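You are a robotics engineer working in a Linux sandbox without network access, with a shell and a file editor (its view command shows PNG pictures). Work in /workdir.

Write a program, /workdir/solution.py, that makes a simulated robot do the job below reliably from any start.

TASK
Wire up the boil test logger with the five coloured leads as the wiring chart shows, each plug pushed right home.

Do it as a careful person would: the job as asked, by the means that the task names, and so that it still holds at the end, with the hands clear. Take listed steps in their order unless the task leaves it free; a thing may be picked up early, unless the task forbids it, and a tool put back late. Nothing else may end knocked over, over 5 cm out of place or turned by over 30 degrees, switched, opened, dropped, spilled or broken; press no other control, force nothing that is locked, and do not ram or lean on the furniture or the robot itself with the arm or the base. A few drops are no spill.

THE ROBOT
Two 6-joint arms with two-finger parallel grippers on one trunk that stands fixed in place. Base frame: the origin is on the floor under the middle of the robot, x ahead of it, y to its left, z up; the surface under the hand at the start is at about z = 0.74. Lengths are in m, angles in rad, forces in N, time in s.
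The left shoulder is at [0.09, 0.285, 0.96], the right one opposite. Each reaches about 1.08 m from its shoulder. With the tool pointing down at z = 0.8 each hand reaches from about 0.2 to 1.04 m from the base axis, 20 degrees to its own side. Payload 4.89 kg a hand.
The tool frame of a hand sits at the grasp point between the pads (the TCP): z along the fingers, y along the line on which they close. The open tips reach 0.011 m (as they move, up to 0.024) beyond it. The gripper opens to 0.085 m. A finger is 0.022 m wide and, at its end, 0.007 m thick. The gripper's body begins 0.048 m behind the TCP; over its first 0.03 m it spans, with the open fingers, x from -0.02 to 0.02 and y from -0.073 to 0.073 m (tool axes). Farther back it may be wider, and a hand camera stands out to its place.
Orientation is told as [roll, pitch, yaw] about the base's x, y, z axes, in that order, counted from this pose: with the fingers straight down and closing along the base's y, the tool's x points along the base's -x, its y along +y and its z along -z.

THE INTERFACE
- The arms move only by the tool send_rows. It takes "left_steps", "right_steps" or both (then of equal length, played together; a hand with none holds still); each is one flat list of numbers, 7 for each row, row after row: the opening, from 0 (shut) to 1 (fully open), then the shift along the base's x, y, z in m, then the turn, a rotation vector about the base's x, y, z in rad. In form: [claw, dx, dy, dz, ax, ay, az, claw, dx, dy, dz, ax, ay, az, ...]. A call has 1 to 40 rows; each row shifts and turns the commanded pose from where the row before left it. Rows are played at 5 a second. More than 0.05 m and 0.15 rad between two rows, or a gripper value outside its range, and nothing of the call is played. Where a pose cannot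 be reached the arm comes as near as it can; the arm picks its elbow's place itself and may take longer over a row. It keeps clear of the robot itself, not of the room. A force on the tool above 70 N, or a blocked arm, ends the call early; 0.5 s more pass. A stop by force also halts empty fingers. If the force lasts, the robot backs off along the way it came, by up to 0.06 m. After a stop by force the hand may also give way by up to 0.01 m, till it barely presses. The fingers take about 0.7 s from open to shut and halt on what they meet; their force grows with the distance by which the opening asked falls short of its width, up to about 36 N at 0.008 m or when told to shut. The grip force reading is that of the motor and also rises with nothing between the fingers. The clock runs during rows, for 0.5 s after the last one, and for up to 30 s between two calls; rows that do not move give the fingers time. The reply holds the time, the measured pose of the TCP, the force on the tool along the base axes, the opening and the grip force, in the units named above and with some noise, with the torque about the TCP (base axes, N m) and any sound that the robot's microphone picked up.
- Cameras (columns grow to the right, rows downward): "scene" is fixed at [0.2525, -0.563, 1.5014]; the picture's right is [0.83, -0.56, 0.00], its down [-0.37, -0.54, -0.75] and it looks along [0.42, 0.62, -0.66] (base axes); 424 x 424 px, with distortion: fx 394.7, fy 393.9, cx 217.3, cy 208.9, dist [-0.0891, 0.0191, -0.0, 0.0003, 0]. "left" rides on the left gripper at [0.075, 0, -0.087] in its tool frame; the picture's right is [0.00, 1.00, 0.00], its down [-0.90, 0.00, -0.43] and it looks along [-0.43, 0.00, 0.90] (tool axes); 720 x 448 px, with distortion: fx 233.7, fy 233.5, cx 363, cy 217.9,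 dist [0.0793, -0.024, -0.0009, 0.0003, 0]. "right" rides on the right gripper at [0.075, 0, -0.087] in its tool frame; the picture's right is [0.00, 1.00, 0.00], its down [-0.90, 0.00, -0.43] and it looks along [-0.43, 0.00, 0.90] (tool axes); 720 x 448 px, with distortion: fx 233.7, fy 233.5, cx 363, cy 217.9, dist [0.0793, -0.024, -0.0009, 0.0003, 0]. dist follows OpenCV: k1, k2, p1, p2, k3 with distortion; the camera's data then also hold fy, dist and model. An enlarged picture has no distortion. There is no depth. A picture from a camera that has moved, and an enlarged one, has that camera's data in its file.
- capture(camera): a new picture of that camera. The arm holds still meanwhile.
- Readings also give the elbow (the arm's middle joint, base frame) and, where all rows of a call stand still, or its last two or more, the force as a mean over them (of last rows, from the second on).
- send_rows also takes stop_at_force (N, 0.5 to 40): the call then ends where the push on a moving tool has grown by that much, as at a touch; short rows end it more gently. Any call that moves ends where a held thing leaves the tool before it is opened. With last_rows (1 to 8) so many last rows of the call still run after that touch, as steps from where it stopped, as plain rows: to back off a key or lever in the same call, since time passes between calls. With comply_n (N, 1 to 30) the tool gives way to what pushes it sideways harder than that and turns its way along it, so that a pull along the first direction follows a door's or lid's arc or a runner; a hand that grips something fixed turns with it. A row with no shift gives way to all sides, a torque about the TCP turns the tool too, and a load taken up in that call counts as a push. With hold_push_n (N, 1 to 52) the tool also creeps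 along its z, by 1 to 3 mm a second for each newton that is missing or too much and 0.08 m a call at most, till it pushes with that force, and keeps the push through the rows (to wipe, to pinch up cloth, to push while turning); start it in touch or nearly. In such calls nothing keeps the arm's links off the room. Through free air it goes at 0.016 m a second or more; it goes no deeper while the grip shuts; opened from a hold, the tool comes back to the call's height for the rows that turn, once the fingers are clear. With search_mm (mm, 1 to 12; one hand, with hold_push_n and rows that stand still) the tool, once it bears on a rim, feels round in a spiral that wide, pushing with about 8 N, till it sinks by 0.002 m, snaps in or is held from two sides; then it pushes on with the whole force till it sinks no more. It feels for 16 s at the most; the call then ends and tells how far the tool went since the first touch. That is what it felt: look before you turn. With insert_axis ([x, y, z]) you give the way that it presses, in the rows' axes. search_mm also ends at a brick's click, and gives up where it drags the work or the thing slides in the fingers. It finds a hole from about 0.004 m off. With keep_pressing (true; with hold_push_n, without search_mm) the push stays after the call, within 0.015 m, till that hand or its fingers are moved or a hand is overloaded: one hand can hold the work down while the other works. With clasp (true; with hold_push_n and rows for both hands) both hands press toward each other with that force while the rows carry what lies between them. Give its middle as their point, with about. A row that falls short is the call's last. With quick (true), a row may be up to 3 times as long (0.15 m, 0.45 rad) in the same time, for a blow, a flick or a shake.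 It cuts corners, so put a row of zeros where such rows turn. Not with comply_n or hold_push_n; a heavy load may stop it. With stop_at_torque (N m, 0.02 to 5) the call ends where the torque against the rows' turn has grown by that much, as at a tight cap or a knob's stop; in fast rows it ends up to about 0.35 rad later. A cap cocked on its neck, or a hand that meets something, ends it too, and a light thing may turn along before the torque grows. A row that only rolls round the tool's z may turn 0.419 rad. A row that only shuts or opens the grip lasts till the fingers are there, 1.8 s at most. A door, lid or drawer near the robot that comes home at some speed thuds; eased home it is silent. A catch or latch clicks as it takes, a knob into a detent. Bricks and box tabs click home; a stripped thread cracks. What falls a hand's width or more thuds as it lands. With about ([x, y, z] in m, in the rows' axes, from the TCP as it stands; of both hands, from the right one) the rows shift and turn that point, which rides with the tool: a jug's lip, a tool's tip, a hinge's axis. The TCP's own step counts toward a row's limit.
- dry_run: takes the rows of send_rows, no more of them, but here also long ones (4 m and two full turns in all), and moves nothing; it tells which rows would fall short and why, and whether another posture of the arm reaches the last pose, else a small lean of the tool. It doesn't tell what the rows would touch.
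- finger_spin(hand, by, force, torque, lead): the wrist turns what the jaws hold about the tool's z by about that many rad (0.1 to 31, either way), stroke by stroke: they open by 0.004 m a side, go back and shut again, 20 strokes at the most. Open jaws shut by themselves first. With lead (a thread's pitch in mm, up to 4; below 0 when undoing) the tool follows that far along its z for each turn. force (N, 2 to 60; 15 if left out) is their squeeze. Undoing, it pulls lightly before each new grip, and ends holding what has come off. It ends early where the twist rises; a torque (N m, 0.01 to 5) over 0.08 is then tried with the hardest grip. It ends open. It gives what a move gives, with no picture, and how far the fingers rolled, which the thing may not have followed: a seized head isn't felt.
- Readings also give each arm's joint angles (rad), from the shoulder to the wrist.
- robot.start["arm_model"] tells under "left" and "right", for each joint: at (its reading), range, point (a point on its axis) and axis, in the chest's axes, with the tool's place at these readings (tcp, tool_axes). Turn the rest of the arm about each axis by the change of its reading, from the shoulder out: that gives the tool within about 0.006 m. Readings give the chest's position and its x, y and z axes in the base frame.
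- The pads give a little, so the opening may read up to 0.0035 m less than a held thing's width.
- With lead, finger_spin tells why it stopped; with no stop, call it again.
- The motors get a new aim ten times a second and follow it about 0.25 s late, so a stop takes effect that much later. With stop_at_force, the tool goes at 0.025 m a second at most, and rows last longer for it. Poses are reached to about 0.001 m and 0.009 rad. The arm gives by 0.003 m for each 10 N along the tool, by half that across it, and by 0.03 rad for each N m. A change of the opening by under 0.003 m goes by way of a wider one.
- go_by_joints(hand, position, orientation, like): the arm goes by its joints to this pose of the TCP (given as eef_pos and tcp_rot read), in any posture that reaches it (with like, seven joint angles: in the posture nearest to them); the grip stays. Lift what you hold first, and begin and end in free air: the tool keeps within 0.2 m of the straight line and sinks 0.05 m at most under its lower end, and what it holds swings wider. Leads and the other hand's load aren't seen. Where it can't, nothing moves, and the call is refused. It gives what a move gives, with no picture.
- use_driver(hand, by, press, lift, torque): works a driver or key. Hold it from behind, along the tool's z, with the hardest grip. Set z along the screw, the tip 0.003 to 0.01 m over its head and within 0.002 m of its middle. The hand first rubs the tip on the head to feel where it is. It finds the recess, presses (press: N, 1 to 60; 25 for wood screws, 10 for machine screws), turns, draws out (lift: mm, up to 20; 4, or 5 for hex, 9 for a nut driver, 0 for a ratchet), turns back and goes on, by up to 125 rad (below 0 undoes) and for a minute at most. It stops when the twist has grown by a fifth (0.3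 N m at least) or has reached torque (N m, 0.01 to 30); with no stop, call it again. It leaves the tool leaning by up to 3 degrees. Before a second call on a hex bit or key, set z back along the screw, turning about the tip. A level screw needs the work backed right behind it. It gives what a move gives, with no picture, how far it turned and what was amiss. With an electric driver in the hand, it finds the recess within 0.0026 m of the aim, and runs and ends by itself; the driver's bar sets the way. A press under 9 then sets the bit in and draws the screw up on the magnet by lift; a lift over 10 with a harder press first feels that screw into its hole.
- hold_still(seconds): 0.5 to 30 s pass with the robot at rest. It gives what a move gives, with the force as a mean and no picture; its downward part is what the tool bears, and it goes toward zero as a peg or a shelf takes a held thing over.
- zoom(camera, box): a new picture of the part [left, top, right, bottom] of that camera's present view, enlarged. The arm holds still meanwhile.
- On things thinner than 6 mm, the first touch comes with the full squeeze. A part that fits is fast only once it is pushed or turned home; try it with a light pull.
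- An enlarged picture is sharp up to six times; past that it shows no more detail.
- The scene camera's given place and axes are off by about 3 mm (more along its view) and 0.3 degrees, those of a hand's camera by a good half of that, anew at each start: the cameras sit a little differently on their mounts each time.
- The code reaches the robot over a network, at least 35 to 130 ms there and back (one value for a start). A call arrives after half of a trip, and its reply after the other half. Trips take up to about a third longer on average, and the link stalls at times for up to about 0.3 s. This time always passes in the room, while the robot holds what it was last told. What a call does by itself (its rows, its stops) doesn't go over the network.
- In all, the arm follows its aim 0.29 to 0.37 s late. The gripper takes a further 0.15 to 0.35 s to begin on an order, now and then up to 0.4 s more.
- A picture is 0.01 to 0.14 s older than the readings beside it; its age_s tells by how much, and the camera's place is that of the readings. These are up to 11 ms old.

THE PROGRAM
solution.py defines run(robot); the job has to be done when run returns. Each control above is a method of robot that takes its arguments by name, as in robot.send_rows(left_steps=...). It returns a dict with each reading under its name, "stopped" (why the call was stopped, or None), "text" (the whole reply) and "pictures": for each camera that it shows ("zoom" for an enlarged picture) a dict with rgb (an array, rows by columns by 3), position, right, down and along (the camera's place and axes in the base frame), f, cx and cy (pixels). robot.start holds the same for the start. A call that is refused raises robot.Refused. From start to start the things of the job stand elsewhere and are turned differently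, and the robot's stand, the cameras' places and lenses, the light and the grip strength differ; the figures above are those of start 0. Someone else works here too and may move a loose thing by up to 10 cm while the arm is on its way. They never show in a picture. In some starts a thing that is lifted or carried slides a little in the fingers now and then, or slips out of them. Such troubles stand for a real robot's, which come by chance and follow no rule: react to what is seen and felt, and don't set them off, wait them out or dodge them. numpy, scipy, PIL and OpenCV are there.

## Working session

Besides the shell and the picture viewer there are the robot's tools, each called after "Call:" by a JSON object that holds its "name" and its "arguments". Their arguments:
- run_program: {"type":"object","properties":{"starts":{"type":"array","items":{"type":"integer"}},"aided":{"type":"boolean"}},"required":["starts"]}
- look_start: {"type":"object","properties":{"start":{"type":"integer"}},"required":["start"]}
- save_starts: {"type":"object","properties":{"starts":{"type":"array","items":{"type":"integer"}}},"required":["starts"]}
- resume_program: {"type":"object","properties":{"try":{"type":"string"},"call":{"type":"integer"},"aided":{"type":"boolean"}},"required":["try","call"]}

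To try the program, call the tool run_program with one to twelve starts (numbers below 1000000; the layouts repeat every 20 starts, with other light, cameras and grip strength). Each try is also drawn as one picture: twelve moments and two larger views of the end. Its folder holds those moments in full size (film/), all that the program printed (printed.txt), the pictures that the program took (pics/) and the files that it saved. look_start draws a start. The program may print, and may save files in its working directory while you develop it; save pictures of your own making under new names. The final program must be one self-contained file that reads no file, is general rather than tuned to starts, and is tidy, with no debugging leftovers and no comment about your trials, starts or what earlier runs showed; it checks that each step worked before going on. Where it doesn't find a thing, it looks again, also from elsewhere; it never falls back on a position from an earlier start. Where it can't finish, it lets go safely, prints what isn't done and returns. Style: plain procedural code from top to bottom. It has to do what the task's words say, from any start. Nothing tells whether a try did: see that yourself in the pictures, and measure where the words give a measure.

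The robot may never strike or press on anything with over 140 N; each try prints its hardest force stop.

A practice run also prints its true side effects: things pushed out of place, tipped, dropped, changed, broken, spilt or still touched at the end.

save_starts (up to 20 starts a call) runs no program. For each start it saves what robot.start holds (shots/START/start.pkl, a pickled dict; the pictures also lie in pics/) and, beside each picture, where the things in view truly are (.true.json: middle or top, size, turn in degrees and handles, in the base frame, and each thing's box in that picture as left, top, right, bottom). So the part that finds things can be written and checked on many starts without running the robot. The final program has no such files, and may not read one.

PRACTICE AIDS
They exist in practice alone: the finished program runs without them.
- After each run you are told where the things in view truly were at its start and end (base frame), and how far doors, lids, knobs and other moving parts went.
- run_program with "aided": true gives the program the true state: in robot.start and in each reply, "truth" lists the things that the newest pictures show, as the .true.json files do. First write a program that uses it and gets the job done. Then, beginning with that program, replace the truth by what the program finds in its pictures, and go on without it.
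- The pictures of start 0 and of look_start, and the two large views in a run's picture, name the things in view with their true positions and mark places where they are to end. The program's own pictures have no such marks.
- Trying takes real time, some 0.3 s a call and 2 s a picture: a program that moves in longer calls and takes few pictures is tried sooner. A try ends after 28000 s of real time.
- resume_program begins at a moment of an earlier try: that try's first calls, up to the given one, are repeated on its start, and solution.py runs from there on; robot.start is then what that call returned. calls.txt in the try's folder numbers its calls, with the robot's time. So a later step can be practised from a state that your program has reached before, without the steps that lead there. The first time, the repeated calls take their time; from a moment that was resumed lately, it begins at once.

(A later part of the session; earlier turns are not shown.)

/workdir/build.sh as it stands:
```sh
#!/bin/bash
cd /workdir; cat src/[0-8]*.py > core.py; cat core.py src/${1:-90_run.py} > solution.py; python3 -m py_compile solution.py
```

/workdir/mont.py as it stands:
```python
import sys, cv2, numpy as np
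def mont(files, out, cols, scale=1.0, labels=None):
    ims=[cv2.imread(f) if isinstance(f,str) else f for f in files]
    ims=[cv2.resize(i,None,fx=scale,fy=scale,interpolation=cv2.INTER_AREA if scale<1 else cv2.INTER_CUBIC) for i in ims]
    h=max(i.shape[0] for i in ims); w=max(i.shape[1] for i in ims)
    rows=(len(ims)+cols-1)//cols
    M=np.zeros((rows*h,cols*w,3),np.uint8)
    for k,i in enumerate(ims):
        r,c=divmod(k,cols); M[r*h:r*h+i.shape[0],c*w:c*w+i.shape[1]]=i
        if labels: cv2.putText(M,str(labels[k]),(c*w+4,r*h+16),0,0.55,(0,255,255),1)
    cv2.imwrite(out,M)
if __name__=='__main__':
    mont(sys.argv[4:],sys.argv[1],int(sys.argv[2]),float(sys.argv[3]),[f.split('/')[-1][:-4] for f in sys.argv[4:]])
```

```bash
cd /workdir && cat src/70_insert.py; cat t15.py; cat ed.py lg.py pv.py; ls runs
```

```text
# ---------------------------------------------------------------- plugging in

def holds(state, hand, held):
    return abs(state["reading"][hand + "_gripper_width"] - PLUGS[held["colour"]]["size"][1]) < 0.003


def pin_tip(held):
    kind = PLUGS[held["colour"]]
    return held["at"] + (kind["size"][0] / 2 + kind["pin"]) * held["axes"][:, 0]


def draw_out(state, hand, held, aside):
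    """Backs the gripped plug out just above the bench, so that its pins are under no cable or plug when it rises."""
    plug, aim = in_world(state, hand, held), state["aim"][hand]
    shift = aside - 0.03 * plug["axes"][:, 0]
    shift -= max(0.0, in_panel(state, pin_tip(plug) + shift)[0] + 0.06) * turn(yaw=state["yaw"])[:, 0]
    shift *= has_room(state, aim["at"] + shift + aim["axes"] @ (FINGER_REACH * UP), aim["axes"], 0.03)
    rows = rows_to(state, hand, aim["at"] + 0.005 * UP, step=0.005)
    play(state, hand, rows + rows_to(state, hand, aim["at"] + shift + 0.002 * UP, step=0.01), stop_at_force=4)


def carry(state, hand, held, goal, limit):
    """Takes the held plug over the others and down until its tip is at the goal, level and facing the panel."""
    tip, axes = pin_tip(held), turn(yaw=state["yaw"]) @ held["axes"].T
    aim = state["aim"][hand]
    start, end = in_panel(state, aim["at"] + aim["axes"] @ tip), in_panel(state, goal)
    # Each leg: the tip's place in the panel frame, the tool's axes.
    legs = [([start[0], start[1], 0.03], aim["axes"]), ([min(end[0], -0.045), end[1], 0.03], axes),
            ([min(end[0], -0.015), end[1], 0.03], axes), ([min(end[0], -0.015), end[1], end[2]], axes), (end, axes)]
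    rows = [row for place, leg_axes in legs
            for row in rows_to(state, hand, on_panel(state, place) - leg_axes @ tip, leg_axes, step=0.012)]
    arrived = play(state, hand, rows, stop_at_force=limit)
    note("carry", arrived, state["reading"]["stopped"], state["reading"][hand + "_gripper_width"], force(state, hand))  #dbg
    return arrived


def lay_down(state, hand, held, place):
    """Puts the held plug back on the bench near a place, well in front of the panel, and lets go."""
    if holds(state, hand, held):
        x, y, _ = in_panel(state, place)
        carry(state, hand, held, on_panel(state, [min(x + 0.02, -0.08), y, 0.02 - SOCKET_HEIGHT]), 2 * SNAG)
        above_bench = measured(state, hand)[0][2] - FINGER_REACH - state["bench"]
        feel(state, hand, state["aim"][hand]["at"] - above_bench * UP, 3, step=0.003)
    let_go(state, hand, PLUGS[held["colour"]]["size"][1] + 0.01)


def check_grip(state, hand, held, pic):
    """The held plug's pose, corrected if the picture shows that it has slid; None if it can't be made out."""
    before = in_world(state, hand, held["outline"])
    now = fit_plug(before, [pic], IN_FINGERS)
    change = now["axes"] @ before["axes"].T
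    pixels = np.linalg.norm(project(pic, now["at"]) - project(pic, before["at"]))
    slide = pixels * np.linalg.norm(now["at"] - pic["position"]) / pic["f"]
    tilt = Rotation.from_matrix(change).magnitude()
    note("in hand", mm((now["at"] - before["at"]) @ before["axes"]), "slide", mm(slide), "tilt", round(tilt, 3), round(now["agreement"], 2))  #dbg
    if now["agreement"] < 0.5 or slide > 0.007 or tilt > 0.25:
        return None
    if slide < 0.0007 and tilt < 0.04:
        return held
    plug = in_world(state, hand, held)
    plug.update(at=now["at"] + change @ (plug["at"] - before["at"]), axes=change @ plug["axes"])
    return dict(in_tool(state, hand, plug), outline=in_tool(state, hand, now))


def plug_at_socket(state, socket, hole, pic):
    """The plug in a socket, with the gap between the middle of its front and the panel; None if it isn't seen there."""
    colour, axes = COLOUR_OF[socket], turn(yaw=state["yaw"])
    half = PLUGS[colour]["size"][0] / 2
    seen = fit_plug(dict(colour=colour, at=hole - half * axes[:, 0], axes=axes), [pic], [0.005, 0.002, 0.0001, 0.01, 0.01, 0.08])
    seen["gap"] = (hole - seen["at"] - half * seen["axes"][:, 0]) @ axes[:, 0]
    note("gap", socket, mm(seen["gap"]), "skew", round(np.degrees(heading(seen) - state["yaw"]), 1), round(seen["agreement"], 2))  #dbg
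    return seen if seen["agreement"] > 0.45 else None


def line_up(state, hand, held, socket):
    """Sets the pins straight in front of the holes. Gives the held plug and the socket as the camera sees them."""
    kind = PLUGS[held["colour"]]
    inward, sideways, _ = turn(yaw=state["yaw"]).T
    hole = on_panel(state, [0, SOCKETS[socket], 0])
    for _ in range(3):
        axes = turn(yaw=state["yaw"]) @ held["axes"].T
        move(state, hand, hole - STAND_OFF * inward - axes @ pin_tip(held), axes, step=0.005)
        trim(state, hand, pin_tip(held), hole - STAND_OFF * inward, within=0.001, tries=1)
        plug = in_world(state, hand, held)
        pic = look_at_held(state, hand, plug)
        checked = check_grip(state, hand, held, pic) if holds(state, hand, held) else None
        if checked is None:
            break
        if checked is held:
            if cable_span(plug, pic, kind["size"][0] / 2 + 0.001, kind["size"][0] / 2 + 0.01, WIRING) > 0.85:
                break
            holes = find_holes(state, pic, socket, kind["pin_width"] / 2 + 0.004, 0.006)
            seen = np.mean(holes, axis=0) if holes else hole
            note("holes", len(holes), mm(seen - hole))  #dbg
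            goal = hole + ((seen - hole) @ sideways) * sideways - 0.003 * inward
            feel(state, hand, state["aim"][hand]["at"] + goal - pin_tip(plug), 5, step=0.003)
            left = trim(state, hand, pin_tip(held), goal)
            note("trimmed", mm(left), Rotation.from_matrix(in_world(state, hand, held)["axes"]).as_rotvec().round(3))  #dbg
            return held, seen
        held = checked
    return None, None


def push_in(state, hand, held, socket, hole):
    """Feels the pins into the holes and pushes the plug home. True if it is seen flush with the panel."""
    inward = turn(yaw=state["yaw"])[:, 0]
    pin = PLUGS[held["colour"]]["pin"]

    def depth():
        return in_panel(state, pin_tip(in_world(state, hand, held)))[0]

    entered = feel(state, hand, state["aim"][hand]["at"] + (0.006 - depth()) * inward, 12, step=0.0015)
    note("enter", entered, mm(depth()), force(state, hand))  #dbg
    if depth() < 0.002:
        play(state, hand, still_rows(state, hand, 5), hold_push_n=14, search_mm=4, insert_axis=inward.tolist())
        note("search", mm(depth()), force(state, hand), state["reading"]["stopped"])  #dbg
        if depth() < 0.002:
            return False
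    for push in (20, 28):
        feel(state, hand, state["aim"][hand]["at"] + (pin + 0.009 - depth()) * inward, push, step=0.0015)
        note("push", push, mm(depth()), "of", pin, force(state, hand), bool(state["reading"]["stopped"]))  #dbg
        seen = plug_at_socket(state, socket, hole, look_at_held(state, hand, in_world(state, hand, held)))
        if seen is not None and seen["gap"] < HOME_GAP:
            return True
    return False


def plug_in(state, hand, held, socket, aside):
    """Carries the gripped plug to its socket and pushes it "home"; if it "snagged" or "missed", lays it down again."""
    inward = turn(yaw=state["yaw"])[:, 0]
    taken_from = in_world(state, hand, held)["at"] + aside
    draw_out(state, hand, held, aside)
    arrived = carry(state, hand, held, on_panel(state, [-STAND_OFF, SOCKETS[socket], 0]), SNAG)
    outcome = "missed" if arrived or not holds(state, hand, held) else "snagged"
    if arrived and holds(state, hand, held):
        lined_up, hole = line_up(state, hand, held, socket)
        if lined_up is not None:
            held = lined_up
            if push_in(state, hand, held, socket, hole):
                let_go(state, hand, PLUGS[held["colour"]]["size"][1] + 0.012)
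                return "home"
        if holds(state, hand, held):
            feel(state, hand, state["aim"][hand]["at"] - 0.03 * inward, 30, step=0.003)
    note("LAY DOWN", outcome, state["reading"][hand + "_gripper_width"])  #dbg
    lay_down(state, hand, held, taken_from)
    return outcome
# offline: planned order from the first survey of each run, things assumed to stay put
from t12 import *
core.note=lambda *w: None
for run in sys.argv[1:]:
    pics=[load(run,i) for i in range(4)]; st=pics[0][0]; st.update(filled=set(),working='right',attempts={s:[] for s in SOCKETS},loose={c:[] for c in WIRING},surveyed=set())
    q=[p for _,p in pics]
    core.look_down=lambda *a: q.pop(0) if q else pics[3][1]
    for h in HANDS: survey_bench(st,h)
    out=[]
    while (m:=next_move(st)):
        p,s,w=m; st['working']=HAND_OF[p['colour']]
        if w: p['at']=p['at']-[.055,0,0]; st['attempts'][s].append('dragged'); out.append('('+s.lower()+')')
        else: st['loose'][p['colour']]=[o for o in st['loose'][p['colour']] if o is not p]; st['filled'].add(s); out.append(s)
    print(int(run[-3:])%20,' '.join(out))
def sub(path, old, new):
    s=open(path).read(); assert s.count(old)==1, (path, old[:50], s.count(old)); open(path,'w').write(s.replace(old,new))
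def between(path, a, b, new):
    s=open(path).read(); i=s.index(a); j=s.index(b,i) if b else len(s); open(path,'w').write(s[:i]+new+s[j:])
import sys,re
# usage: lg.py run t0 t1 [skip-regex]
run=sys.argv[1]; t0=float(sys.argv[2]); t1=float(sys.argv[3]); skip=sys.argv[4] if len(sys.argv)>4 else 'costs'
for l in open(f'runs/{run}/log.txt'):
    l=re.sub(r'stopped in row (\d+) \(\w+ hand\): the force on the tool changed by as much as was asked; the commanded pose now lies on the row.s line, as far along as the tool got',r'FSTOP\1',l.rstrip())
    if re.match(r"\s*\d+ p",l) and t0<=float(l.split()[0])<=t1 and not re.search(skip,l): print(l.strip()[:230])
import sys,glob,cv2
from mont import mont
# usage: pv.py cols scale run:p,p,p run:p,...
ims=[];labs=[]
for a in sys.argv[3:]:
    run,ps=a.split(':'); z=sorted(glob.glob(f'runs/{run}/pics/*zoom.png'),key=lambda f:int(f.split('/')[-1].split('_')[0]))
    for p in ps.split(','): ims.append(cv2.imread(z[int(p)])); labs.append(run[-3:]+' p'+p)
mont(ims,'v/a.png',int(sys.argv[1]),float(sys.argv[2]),labs)
002_start1
003_start0
004_start0
004_start1
004_start2
004_start3
004_start4
004_start5
004_start6
004_start7
004_start8
004_start9
005_start0
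006_start0
007_start0
007_start4
008_start20
008_start21
008_start22
008_start23
008_start24
008_start25
008_start26
008_start27
008_start28
008_start29
009_start30
009_start31
009_start32
009_start33
009_start34
009_start35
009_start36
009_start37
009_start38
009_start39
010_start100
010_start103
010_start104
010_start107
011_start120
011_start121
011_start122
011_start123
011_start124
011_start125
011_start127
011_start129
011_start131
011_start133
011_start137
011_start138
012_start122
013_start122
014_start142
014_start146
014_start147
014_start148
014_start149
014_start150
014_start152
014_start153
014_start154
014_start155
014_start156
014_start158
```

```bash
cd /workdir; cat t12.py; python3 t15.py 011_start120 011_start121 014_start142 011_start123 011_start124 011_start125 014_start146 014_start147 014_start148 014_start149 014_start150 011_start131 014_start152 014_start153 014_start154 014_start155 014_start156 011_start137 014_start158 2>&1 | tail -30
```

```text
# offline check of grasp planning on a logged top picture: run:p:colour
from core import *
import core,pickle,glob,sys
from mont import mont
core.note=lambda *w: print('   ',*w)
def load(run,i):
    P=pickle.load(open(f'runs/{run}/pics.pkl','rb')); z=sorted(glob.glob(f'runs/{run}/pics/*zoom.png'),key=lambda f:int(f.split('/')[-1].split('_')[0]))
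    p=dict(P[i],rgb=cv2.imread(z[i])[:,:,::-1].copy()); st=dict(origin=p['origin'],yaw=p['yaw'],bench=p['origin'][2]-.04,filled=p['filled'])
    return st,p
if __name__=='__main__':
  ims=[]
  core.hover=lambda *a: False
  core.let_go=lambda *a: None
  for a in sys.argv[1:]:
    run,i,col=a.split(':'); st,p=load(run,int(i)); print(a)
    f=min(spot_plugs(st,p,[col]),key=lambda f:abs(project(p,f['at'])[0]-360)); plug=fit_plug(f,[p],LYING); sh=surroundings(st,p,plug)
    g=plan_grasp(st,plug,sh); im=p['rgb'][:,:,::-1].copy(); drag_by_cable(st,'left',plug,sh)
    for k,c in (('all',(255,255,255)),('solid',(255,0,255))):
        for u in project(p,sh[k][::3]): cv2.circle(im,tuple(u.astype(int).tolist()),0,c,-1)
    if g:
        for s,hw in ((0*UP,g['opening']/2+.007),(g['entry'],.007)):
            if s is not None: cv2.polylines(im,[project(p,g['point']+s+np.array([[-.011,-hw,0],[.011,-hw,0],[.011,hw,0],[-.011,hw,0]])@turn(yaw=g['yaw']).T).astype(np.int32)],True,(0,255,255),1)
    ims.append(im[:,130:590])
  mont(ims,'v/a.png',4,0.9)
0 OUT T1 T2 AIR WATER FLAME T3 SCALE DATA DC
1 OUT DATA DC SCALE T2 AIR WATER T1 FLAME T3
2 OUT T1 DATA DC T2 AIR WATER FLAME T3 SCALE
3 OUT T1 T3 SCALE DC DATA T2 AIR WATER FLAME
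4 SCALE OUT T3 DATA DC T1 T2 WATER FLAME AIR
5 OUT T1 T3 SCALE DATA DC T2 AIR WATER FLAME
6 OUT T1 T2 WATER AIR FLAME T3 SCALE DC DATA
7 OUT SCALE T1 T3 DC DATA (flame) T2 AIR WATER FLAME
8 OUT T3 T1 SCALE DATA DC T2 WATER FLAME AIR
9 OUT T3 T1 SCALE DC DATA (flame) T2 (air) WATER FLAME AIR
10 OUT T1 SCALE DC DATA T3 T2 WATER AIR FLAME
11 SCALE OUT T3 T1 DATA DC T2 WATER FLAME AIR
12 OUT T1 T2 AIR WATER FLAME T3 SCALE DC DATA
13 SCALE OUT DATA T3 T1 DC T2 AIR WATER FLAME
14 OUT T1 DATA T2 WATER AIR FLAME T3 SCALE DC
15 OUT SCALE T1 T3 DC DATA T2 WATER FLAME AIR
16 OUT DATA T1 T3 SCALE DC T2 WATER AIR FLAME
17 OUT DC SCALE DATA T3 FLAME T1 T2 AIR WATER
18 DATA OUT T1 T3 SCALE DC T2 (air) WATER AIR FLAME
```

```bash
cd /workdir && ./build.sh && wc solution.py
```

```text
 1274  8329 67711 solution.py
```

Call:
{"name": "run_program", "arguments": {"starts": [162,164,166,167,168,169,171,173,174,175,177,178]}}

```text
start 162: the program ran to its end; ended at 751 s after 443 calls; force stops 0; side effects: none; picture: runs/015_start162/film.png
truly, at the start (base frame, m): green lead middle [0.618, 0.374, 0.743]; green plug middle [0.736, 0.336, 0.746], turned -122.0 degrees; green plug middle [0.704, 0.285, 0.746], turned -122.0 degrees; blue lead middle [0.625, 0.097, 0.743]; blue plug middle [0.706, 0.19, 0.746], turned -55.0 degrees; blue plug middle [0.74, 0.141, 0.746], turned -55.0 degrees; yellow lead middle [0.619, -0.026, 0.744]; yellow plug middle [0.73, 0.024, 0.746], turned -79.0 degrees; yellow plug middle [0.741, -0.035, 0.746], turned -79.0 degrees; grey lead middle [0.562, -0.111, 0.744]; grey plug middle [0.661, -0.037, 0.745], turned -64.0 degrees; grey plug middle [0.68, -0.095, 0.745], turned -64.0 degrees; red lead middle [0.503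, -0.193, 0.743]; red plug middle [0.612, -0.204, 0.746], turned -118.0 degrees; red plug middle [0.613, -0.263, 0.746], turned -109.0 degrees
truly, at the end (base frame, m): green lead middle [0.665, 0.166, 0.758]; green plug middle [0.778, 0.245, 0.78], turned -90.0 degrees; green plug middle [0.778, 0.085, 0.78], turned -90.0 degrees; blue lead middle [0.672, 0.244, 0.76]; blue plug middle [0.778, 0.355, 0.78], turned -90.0 degrees; blue plug middle [0.778, 0.14, 0.78], turned -90.0 degrees; yellow lead middle [0.681, 0.162, 0.765]; yellow plug middle [0.778, 0.3, 0.78], turned -90.0 degrees; yellow plug middle [0.778, 0.03, 0.78], turned -91.0 degrees; grey lead middle [0.668, -0.117, 0.761]; grey plug middle [0.776, -0.025, 0.78], turned -90.0 degrees; grey plug middle [0.776, -0.195, 0.78], turned -90.0 degrees; red lead middle [0.677, -0.195, 0.759]; red plug middle [0.777, -0.08, 0.78], turned -91.0 degrees; red plug middle [0.777, -0.315, 0.78], turned -90.0 degrees
{}

start 164: the program ran to its end; ended at 1297 s after 822 calls; force stops 0; side effects: none; picture: runs/015_start164/film.png
truly, at the start (base frame, m): green lead middle [0.621, 0.367, 0.743]; green plug middle [0.736, 0.414, 0.746], turned -82.0 degrees; green plug middle [0.744, 0.354, 0.746], turned -82.0 degrees; blue lead middle [0.601, 0.167, 0.744]; blue plug middle [0.685, 0.256, 0.746], turned -59.0 degrees; blue plug middle [0.719, 0.206, 0.746], turned -59.0 degrees; yellow lead middle [0.59, 0.129, 0.743]; yellow plug middle [0.713, 0.137, 0.747], turned -96.0 degrees; yellow plug middle [0.702, 0.079, 0.746], turned -99.0 degrees; grey lead middle [0.59, -0.134, 0.742]; grey plug middle [0.685, -0.059, 0.745], turned -66.0 degrees; grey plug middle [0.709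, -0.114, 0.745], turned -66.0 degrees; red lead middle [0.606, -0.269, 0.743]; red plug middle [0.717, -0.221, 0.746], turned -81.0 degrees; red plug middle [0.727, -0.28, 0.746], turned -81.0 degrees
truly, at the end (base frame, m): green lead middle [0.665, 0.165, 0.761]; green plug middle [0.778, 0.245, 0.78], turned -90.0 degrees; green plug middle [0.778, 0.085, 0.78], turned -90.0 degrees; blue lead middle [0.677, 0.239, 0.755]; blue plug middle [0.778, 0.355, 0.78], turned -90.0 degrees; blue plug middle [0.778, 0.14, 0.78], turned -90.0 degrees; yellow lead middle [0.656, 0.107, 0.752]; yellow plug middle [0.759, 0.15, 0.746], turned -96.0 degrees; yellow plug middle [0.778, 0.03, 0.78], turned -90.0 degrees; grey lead middle [0.667, -0.109, 0.76]; grey plug middle [0.777, -0.025, 0.78], turned -90.0 degrees; grey plug middle [0.777, -0.195, 0.78], turned -90.0 degrees; red lead middle [0.676, -0.198, 0.761]; red plug middle [0.777, -0.08, 0.78], turned -90.0 degrees; red plug middle [0.777, -0.315, 0.78], turned -90.0 degrees
Not done: no plug is right home in FLAME.
{'FLAME': 'dddddddddddd', 'AIR': 'dh'}

start 166: the program ran to its end; ended at 819 s after 468 calls; force stops 0; side effects: none; picture: runs/015_start166/film.png
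truly, at the start (base frame, m): green lead middle [0.608, 0.37, 0.743]; green plug middle [0.73, 0.353, 0.746], turned -112.0 degrees; green plug middle [0.708, 0.298, 0.746], turned -112.0 degrees; blue lead middle [0.642, 0.15, 0.743]; blue plug middle [0.746, 0.217, 0.746], turned -71.0 degrees; blue plug middle [0.765, 0.16, 0.746], turned -71.0 degrees; yellow lead middle [0.677, -0.023, 0.743]; yellow plug middle [0.797, 0.006, 0.746], turned -91.0 degrees; yellow plug middle [0.797, -0.054, 0.746], turned -90.0 degrees; grey lead middle [0.56, -0.012, 0.743]; grey plug middle [0.674, -0.032, 0.745], turned -114.0 degrees; grey plug middle [0.662, -0.086, 0.745], turned -113.0 degrees; red lead middle [0.655, -0.256, 0.743]; red plug middle [0.767, -0.208, 0.746], turned -81.0 degrees; red plug middle [0.776, -0.267, 0.746], turned -81.0 degrees
truly, at the end (base frame, m): green lead middle [0.716, 0.165, 0.757]; green plug middle [0.828, 0.245, 0.78], turned -90.0 degrees; green plug middle [0.828, 0.085, 0.78], turned -90.0 degrees; blue lead middle [0.722, 0.245, 0.759]; blue plug middle [0.828, 0.356, 0.78], turned -90.0 degrees; blue plug middle [0.828, 0.14, 0.78], turned -90.0 degrees; yellow lead middle [0.732, 0.158, 0.762]; yellow plug middle [0.828, 0.3, 0.78], turned -89.0 degrees; yellow plug middle [0.828, 0.03, 0.78], turned -90.0 degrees; grey lead middle [0.717, -0.111, 0.761]; grey plug middle [0.826, -0.025, 0.781], turned -90.0 degrees; grey plug middle [0.827, -0.194, 0.78], turned -90.0 degrees; red lead middle [0.726, -0.198, 0.759]; red plug middle [0.827, -0.08, 0.78], turned -90.0 degrees; red plug middle [0.827, -0.315, 0.78], turned -90.0 degrees
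{'SCALE': 'mmdh'}

start 167: the program ran to its end; ended at 701 s after 422 calls; force stops 0; side effects: none; picture: runs/015_start167/film.png
truly, at the start (base frame, m): green lead middle [0.709, 0.399, 0.743]; green plug middle [0.831, 0.378, 0.746], turned -114.0 degrees; green plug middle [0.807, 0.323, 0.746], turned -114.0 degrees; blue lead middle [0.682, 0.225, 0.743]; blue plug middle [0.805, 0.234, 0.746], turned -100.0 degrees; blue plug middle [0.795, 0.175, 0.746], turned -100.0 degrees; yellow lead middle [0.714, 0.109, 0.743]; yellow plug middle [0.837, 0.125, 0.746], turned -96.0 degrees; yellow plug middle [0.83, 0.065, 0.746], turned -96.0 degrees; grey lead middle [0.67, 0.014, 0.742]; grey plug middle [0.792, 0.016, 0.745], turned -103.0 degrees; grey plug middle [0.778, -0.042, 0.745], turned -103.0 degrees; red lead middle [0.705, -0.172, 0.743]; red plug middle [0.812, -0.117, 0.746], turned -77.0 degrees; red plug middle [0.826, -0.175, 0.746], turned -77.0 degrees
truly, at the end (base frame, m): green lead middle [0.766, 0.218, 0.758]; green plug middle [0.878, 0.295, 0.78], turned -90.0 degrees; green plug middle [0.878, 0.135, 0.78], turned -90.0 degrees; blue lead middle [0.773, 0.294, 0.759]; blue plug middle [0.878, 0.405, 0.78], turned -90.0 degrees; blue plug middle [0.878, 0.19, 0.78], turned -90.0 degrees; yellow lead middle [0.782, 0.214, 0.765]; yellow plug middle [0.878, 0.35, 0.78], turned -90.0 degrees; yellow plug middle [0.878, 0.08, 0.78], turned -90.0 degrees; grey lead middle [0.767, -0.059, 0.761]; grey plug middle [0.876, 0.025, 0.78], turned -90.0 degrees; grey plug middle [0.876, -0.145, 0.781], turned -90.0 degrees; red lead middle [0.776, -0.148, 0.76]; red plug middle [0.877, -0.03, 0.78], turned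 -90.0 degrees; red plug middle [0.877, -0.265, 0.78], turned -90.0 degrees
{'FLAME': 'dh'}

start 168: the program ran to its end; ended at 699 s after 400 calls; force stops 0; side effects: none; picture: runs/015_start168/film.png
truly, at the start (base frame, m): green lead middle [0.525, 0.421, 0.743]; green plug middle [0.64, 0.374, 0.746], turned -126.0 degrees; green plug middle [0.604, 0.326, 0.746], turned -126.0 degrees; blue lead middle [0.57, 0.275, 0.743]; blue plug middle [0.691, 0.299, 0.746], turned -93.0 degrees; blue plug middle [0.688, 0.24, 0.746], turned -93.0 degrees; yellow lead middle [0.563, 0.132, 0.743]; yellow plug middle [0.686, 0.126, 0.746], turned -107.0 degrees; yellow plug middle [0.669, 0.069, 0.746], turned -107.0 degrees; grey lead middle [0.629, -0.069, 0.742]; grey plug middle [0.75, -0.077, 0.745], turned -108.0 degrees; grey plug middle [0.731, -0.134, 0.745], turned -108.0 degrees; red lead middle [0.472, -0.135, 0.743]; red plug middle [0.592, -0.117, 0.746], turned -96.0 degrees; red plug middle [0.586, -0.176, 0.746], turned -96.0 degrees
truly, at the end (base frame, m): green lead middle [0.665, 0.216, 0.759]; green plug middle [0.778, 0.295, 0.78], turned -90.0 degrees; green plug middle [0.778, 0.135, 0.78], turned -90.0 degrees; blue lead middle [0.672, 0.296, 0.76]; blue plug middle [0.778, 0.405, 0.78], turned -90.0 degrees; blue plug middle [0.778, 0.19, 0.78], turned -90.0 degrees; yellow lead middle [0.682, 0.214, 0.765]; yellow plug middle [0.778, 0.35, 0.78], turned -90.0 degrees; yellow plug middle [0.778, 0.08, 0.78], turned -90.0 degrees; grey lead middle [0.667, -0.058, 0.76]; grey plug middle [0.776, 0.025, 0.78], turned -90.0 degrees; grey plug middle [0.776, -0.145, 0.78], turned -90.0 degrees; red lead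 middle [0.676, -0.149, 0.761]; red plug middle [0.777, -0.03, 0.78], turned -90.0 degrees; red plug middle [0.777, -0.265, 0.78], turned -90.0 degrees
{}

start 169: the program ran to its end; ended at 981 s after 583 calls; force stops 0; side effects: none; picture: runs/015_start169/film.png
truly, at the start (base frame, m): green lead middle [0.564, 0.418, 0.743]; green plug middle [0.684, 0.39, 0.746], turned -117.0 degrees; green plug middle [0.657, 0.337, 0.746], turned -117.0 degrees; blue lead middle [0.455, 0.129, 0.744]; blue plug middle [0.566, 0.185, 0.746], turned -76.0 degrees; blue plug middle [0.578, 0.127, 0.746], turned -79.0 degrees; yellow lead middle [0.562, 0.075, 0.743]; yellow plug middle [0.685, 0.09, 0.746], turned -97.0 degrees; yellow plug middle [0.678, 0.03, 0.746], turned -97.0 degrees; grey lead middle [0.535, -0.161, 0.743]; grey plug middle [0.629, -0.083, 0.745], turned -68.0 degrees; grey plug middle [0.654, -0.138, 0.745], turned -66.0 degrees; red lead middle [0.462, -0.193, 0.744]; red plug middle [0.579, -0.149, 0.746], turned -82.0 degrees; red plug middle [0.578, -0.203, 0.747], turned -88.0 degrees
truly, at the end (base frame, m): green lead middle [0.615, 0.166, 0.759]; green plug middle [0.728, 0.245, 0.78], turned -90.0 degrees; green plug middle [0.728, 0.085, 0.78], turned -90.0 degrees; blue lead middle [0.624, 0.248, 0.759]; blue plug middle [0.728, 0.355, 0.78], turned -90.0 degrees; blue plug middle [0.728, 0.14, 0.78], turned -90.0 degrees; yellow lead middle [0.632, 0.165, 0.762]; yellow plug middle [0.728, 0.3, 0.78], turned -90.0 degrees; yellow plug middle [0.728, 0.03, 0.78], turned -90.0 degrees; grey lead middle [0.626, -0.138, 0.758]; grey plug middle [0.726, -0.025, 0.78], turned -88.0 degrees; grey plug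 middle [0.726, -0.195, 0.78], turned -90.0 degrees; red lead middle [0.629, -0.188, 0.762]; red plug middle [0.727, -0.08, 0.78], turned -90.0 degrees; red plug middle [0.727, -0.315, 0.78], turned -91.0 degrees
{'WATER': 'sdh', 'FLAME': 'dh', 'DC': 'ddh'}

start 171: the program ran to its end; ended at 772 s after 464 calls; force stops 0; side effects: none; picture: runs/015_start171/film.png
truly, at the start (base frame, m): green lead middle [0.495, 0.231, 0.743]; green plug middle [0.58, 0.321, 0.746], turned -58.0 degrees; green plug middle [0.612, 0.27, 0.746], turned -58.0 degrees; blue lead middle [0.577, 0.253, 0.747]; blue plug middle [0.7, 0.246, 0.746], turned -112.0 degrees; blue plug middle [0.678, 0.191, 0.746], turned -112.0 degrees; yellow lead middle [0.55, 0.081, 0.743]; yellow plug middle [0.665, 0.124, 0.746], turned -83.0 degrees; yellow plug middle [0.672, 0.065, 0.746], turned -83.0 degrees; grey lead middle [0.611, -0.025, 0.742]; grey plug middle [0.728, -0.056, 0.745], turned -119.0 degrees; grey plug middle [0.699, -0.108, 0.745], turned -119.0 degrees; red lead middle [0.579, -0.25, 0.743]; red plug middle [0.682, -0.186, 0.746], turned -72.0 degrees; red plug middle [0.7, -0.243, 0.746], turned -72.0 degrees
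truly, at the end (base frame, m): green lead middle [0.665, 0.164, 0.761]; green plug middle [0.778, 0.245, 0.78], turned -90.0 degrees; green plug middle [0.778, 0.085, 0.78], turned -90.0 degrees; blue lead middle [0.671, 0.242, 0.764]; blue plug middle [0.777, 0.354, 0.78], turned -86.0 degrees; blue plug middle [0.778, 0.14, 0.78], turned -90.0 degrees; yellow lead middle [0.682, 0.165, 0.762]; yellow plug middle [0.778, 0.3, 0.78], turned -90.0 degrees; yellow plug middle [0.778, 0.03, 0.78], turned -90.0 degrees; grey lead middle [0.667, -0.108, 0.76]; grey plug middle [0.776, -0.025, 0.78], turned -90.0 degrees; grey plug middle [0.776, -0.195, 0.78], turned -90.0 degrees; red lead middle [0.676, -0.198, 0.762]; red plug middle [0.776, -0.08, 0.781], turned -90.0 degrees; red plug middle [0.777, -0.315, 0.78], turned -90.0 degrees
{'T2': 'msdh'}

start 173: the program ran to its end; ended at 718 s after 409 calls; force stops 0; side effects: none; picture: runs/015_start173/film.png
truly, at the start (base frame, m): green lead middle [0.575, 0.303, 0.743]; green plug middle [0.676, 0.374, 0.746], turned -69.0 degrees; green plug middle [0.698, 0.317, 0.746], turned -69.0 degrees; blue lead middle [0.54, 0.165, 0.743]; blue plug middle [0.625, 0.255, 0.746], turned -57.0 degrees; blue plug middle [0.657, 0.205, 0.747], turned -57.0 degrees; yellow lead middle [0.608, 0.136, 0.743]; yellow plug middle [0.73, 0.155, 0.746], turned -95.0 degrees; yellow plug middle [0.725, 0.096, 0.746], turned -96.0 degrees; grey lead middle [0.583, 0.019, 0.742]; grey plug middle [0.703, 0.007, 0.745], turned -110.0 degrees; grey plug middle [0.683, -0.05, 0.745], turned -110.0 degrees; red lead middle [0.589, -0.286, 0.743]; red plug middle [0.673, -0.199, 0.746], turned -58.0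 degrees; red plug middle [0.705, -0.25, 0.746], turned -58.0 degrees
truly, at the end (base frame, m): green lead middle [0.665, 0.216, 0.759]; green plug middle [0.778, 0.295, 0.78], turned -90.0 degrees; green plug middle [0.778, 0.135, 0.78], turned -90.0 degrees; blue lead middle [0.673, 0.294, 0.758]; blue plug middle [0.778, 0.19, 0.78], turned -90.0 degrees; yellow lead middle [0.683, 0.215, 0.762]; yellow plug middle [0.778, 0.35, 0.78], turned -90.0 degrees; yellow plug middle [0.778, 0.08, 0.78], turned -90.0 degrees; grey lead middle [0.667, -0.058, 0.759]; grey plug middle [0.777, 0.025, 0.78], turned -90.0 degrees; grey plug middle [0.776, -0.145, 0.78], turned -90.0 degrees; red lead middle [0.676, -0.148, 0.761]; red plug middle [0.777, -0.03, 0.78], turned -90.0 degrees; red plug middle [0.777, -0.265, 0.78], turned -90.0 degrees
{'FLAME': 'dh'}

start 174: the program ran to its end; ended at 658 s after 389 calls; force stops 0; side effects: none; picture: runs/015_start174/film.png
truly, at the start (base frame, m): green lead middle [0.598, 0.319, 0.743]; green plug middle [0.71, 0.369, 0.746], turned -80.0 degrees; green plug middle [0.721, 0.31, 0.746], turned -80.0 degrees; blue lead middle [0.557, 0.088, 0.743]; blue plug middle [0.633, 0.185, 0.746], turned -52.0 degrees; blue plug middle [0.67, 0.138, 0.746], turned -52.0 degrees; yellow lead middle [0.566, -0.022, 0.743]; yellow plug middle [0.68, 0.027, 0.746], turned -81.0 degrees; yellow plug middle [0.69, -0.032, 0.746], turned -81.0 degrees; grey lead middle [0.615, -0.18, 0.742]; grey plug middle [0.704, -0.098, 0.745], turned -61.0 degrees; grey plug middle [0.732, -0.151, 0.745], turned -64.0 degrees; red lead middle [0.615, -0.242, 0.744]; red plug middle [0.736, -0.261, 0.746], turned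 -108.0 degrees; red plug middle [0.71, -0.314, 0.746], turned -111.0 degrees
truly, at the end (base frame, m): green lead middle [0.666, 0.169, 0.758]; green plug middle [0.778, 0.245, 0.78], turned -90.0 degrees; green plug middle [0.778, 0.085, 0.78], turned -90.0 degrees; blue lead middle [0.672, 0.247, 0.76]; blue plug middle [0.778, 0.355, 0.78], turned -90.0 degrees; blue plug middle [0.778, 0.14, 0.78], turned -90.0 degrees; yellow lead middle [0.681, 0.165, 0.765]; yellow plug middle [0.778, 0.3, 0.78], turned -90.0 degrees; yellow plug middle [0.778, 0.03, 0.78], turned -90.0 degrees; grey lead middle [0.667, -0.11, 0.759]; grey plug middle [0.777, -0.025, 0.78], turned -90.0 degrees; grey plug middle [0.777, -0.195, 0.78], turned -90.0 degrees; red lead middle [0.676, -0.198, 0.76]; red plug middle [0.776, -0.08, 0.779], turned -90.0 degrees; red plug middle [0.777, -0.315, 0.78], turned -90.0 degrees
{}

start 175: the program ran to its end; ended at 775 s after 448 calls; force stops 0; side effects: none; picture: runs/015_start175/film.png
truly, at the start (base frame, m): green lead middle [0.591, 0.308, 0.743]; green plug middle [0.666, 0.406, 0.746], turned -51.0 degrees; green plug middle [0.703, 0.359, 0.746], turned -51.0 degrees; blue lead middle [0.534, 0.173, 0.743]; blue plug middle [0.649, 0.23, 0.746], turned -75.0 degrees; blue plug middle [0.651, 0.174, 0.746], turned -76.0 degrees; yellow lead middle [0.6, 0.109, 0.744]; yellow plug middle [0.723, 0.121, 0.746], turned -98.0 degrees; yellow plug middle [0.714, 0.062, 0.746], turned -100.0 degrees; grey lead middle [0.554, -0.052, 0.742]; grey plug middle [0.657, 0.013, 0.745], turned -72.0 degrees; grey plug middle [0.675, -0.044, 0.745], turned -72.0 degrees; red lead middle [0.507, -0.166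, 0.743]; red plug middle [0.612, -0.105, 0.746], turned -74.0 degrees; red plug middle [0.628, -0.163, 0.746], turned -74.0 degrees; spool of solder middle [0.89, 0.55, 0.754], turned -138.0 degrees
truly, at the end (base frame, m): green lead middle [0.665, 0.216, 0.759]; green plug middle [0.778, 0.295, 0.78], turned -90.0 degrees; green plug middle [0.778, 0.135, 0.78], turned -90.0 degrees; blue lead middle [0.673, 0.292, 0.758]; blue plug middle [0.778, 0.19, 0.78], turned -90.0 degrees; yellow lead middle [0.683, 0.215, 0.762]; yellow plug middle [0.778, 0.35, 0.78], turned -90.0 degrees; yellow plug middle [0.778, 0.08, 0.78], turned -90.0 degrees; grey lead middle [0.667, -0.058, 0.761]; grey plug middle [0.776, 0.025, 0.78], turned -90.0 degrees; grey plug middle [0.776, -0.145, 0.78], turned -90.0 degrees; red lead middle [0.676, -0.148, 0.76]; red plug middle [0.777, -0.03, 0.78], turned -90.0 degrees; red plug middle [0.777, -0.265, 0.78], turned -90.0 degrees
{'FLAME': 'ddh'}

start 177: the program ran to its end; ended at 665 s after 397 calls; force stops 0; side effects: none; picture: runs/015_start177/film.png
truly, at the start (base frame, m): green lead middle [0.526, 0.331, 0.743]; green plug middle [0.649, 0.332, 0.746], turned -103.0 degrees; green plug middle [0.635, 0.274, 0.746], turned -103.0 degrees; blue lead middle [0.5, 0.107, 0.743]; blue plug middle [0.608, 0.166, 0.746], turned -76.0 degrees; blue plug middle [0.623, 0.108, 0.746], turned -76.0 degrees; yellow lead middle [0.657, 0.11, 0.744]; yellow plug middle [0.747, 0.174, 0.746], turned -121.0 degrees; yellow plug middle [0.717, 0.123, 0.746], turned -121.0 degrees; grey lead middle [0.558, -0.041, 0.742]; grey plug middle [0.678, -0.056, 0.745], turned -112.0 degrees; grey plug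 middle [0.656, -0.112, 0.745], turned -112.0 degrees; red lead middle [0.468, -0.08, 0.743]; red plug middle [0.585, -0.11, 0.746], turned -119.0 degrees; red plug middle [0.557, -0.162, 0.746], turned -119.0 degrees
truly, at the end (base frame, m): green lead middle [0.665, 0.168, 0.76]; green plug middle [0.778, 0.245, 0.78], turned -90.0 degrees; green plug middle [0.778, 0.085, 0.78], turned -90.0 degrees; blue lead middle [0.672, 0.246, 0.76]; blue plug middle [0.778, 0.355, 0.78], turned -90.0 degrees; blue plug middle [0.778, 0.14, 0.78], turned -90.0 degrees; yellow lead middle [0.694, 0.155, 0.763]; yellow plug middle [0.778, 0.3, 0.78], turned -90.0 degrees; yellow plug middle [0.778, 0.03, 0.78], turned -90.0 degrees; grey lead middle [0.667, -0.109, 0.761]; grey plug middle [0.776, -0.025, 0.78], turned -90.0 degrees; grey plug middle [0.776, -0.195, 0.78], turned -90.0 degrees; red lead middle [0.676, -0.199, 0.76]; red plug middle [0.777, -0.08, 0.78], turned -90.0 degrees; red plug middle [0.777, -0.315, 0.78], turned -90.0 degrees
{}

start 178: the program ran to its end; ended at 697 s after 414 calls; force stops 0; side effects: none; picture: runs/015_start178/film.png
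truly, at the start (base frame, m): green lead middle [0.724, 0.35, 0.743]; green plug middle [0.84, 0.391, 0.746], turned -85.0 degrees; green plug middle [0.846, 0.331, 0.746], turned -85.0 degrees; blue lead middle [0.708, 0.184, 0.743]; blue plug middle [0.813, 0.25, 0.746], turned -72.0 degrees; blue plug middle [0.831, 0.193, 0.746], turned -72.0 degrees; yellow lead middle [0.659, 0.019, 0.743]; yellow plug middle [0.776, 0.059, 0.746], turned -85.0 degrees; yellow plug middle [0.781, -0.001, 0.746], turned -85.0 degrees; grey lead middle [0.749, -0.117, 0.742]; grey plug middle [0.869, -0.132, 0.745], turned -112.0 degrees; grey plug middle [0.847, -0.188, 0.745], turned -112.0 degrees; red lead middle [0.739, -0.346, 0.743]; red plug middle [0.824, -0.259, 0.746], turned -59.0 degrees; red plug middle [0.855, -0.31, 0.746], turned -59.0 degrees
truly, at the end (base frame, m): green lead middle [0.766, 0.161, 0.759]; green plug middle [0.878, 0.245, 0.78], turned -90.0 degrees; green plug middle [0.878, 0.085, 0.78], turned -90.0 degrees; blue lead middle [0.772, 0.245, 0.759]; blue plug middle [0.878, 0.355, 0.78], turned -90.0 degrees; blue plug middle [0.878, 0.14, 0.78], turned -90.0 degrees; yellow lead middle [0.782, 0.164, 0.765]; yellow plug middle [0.878, 0.3, 0.78], turned -90.0 degrees; yellow plug middle [0.878, 0.03, 0.78], turned -90.0 degrees; grey lead middle [0.767, -0.111, 0.759]; grey plug middle [0.877, -0.025, 0.78], turned -90.0 degrees; grey plug middle [0.876, -0.195, 0.78], turned -90.0 degrees; red lead middle [0.776, -0.198, 0.761]; red plug middle [0.877, -0.08, 0.78], turned -90.0 degrees; red plug middle [0.877, -0.315, 0.78], turned -90.0 degrees
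{'SCALE': 'dh'}
```

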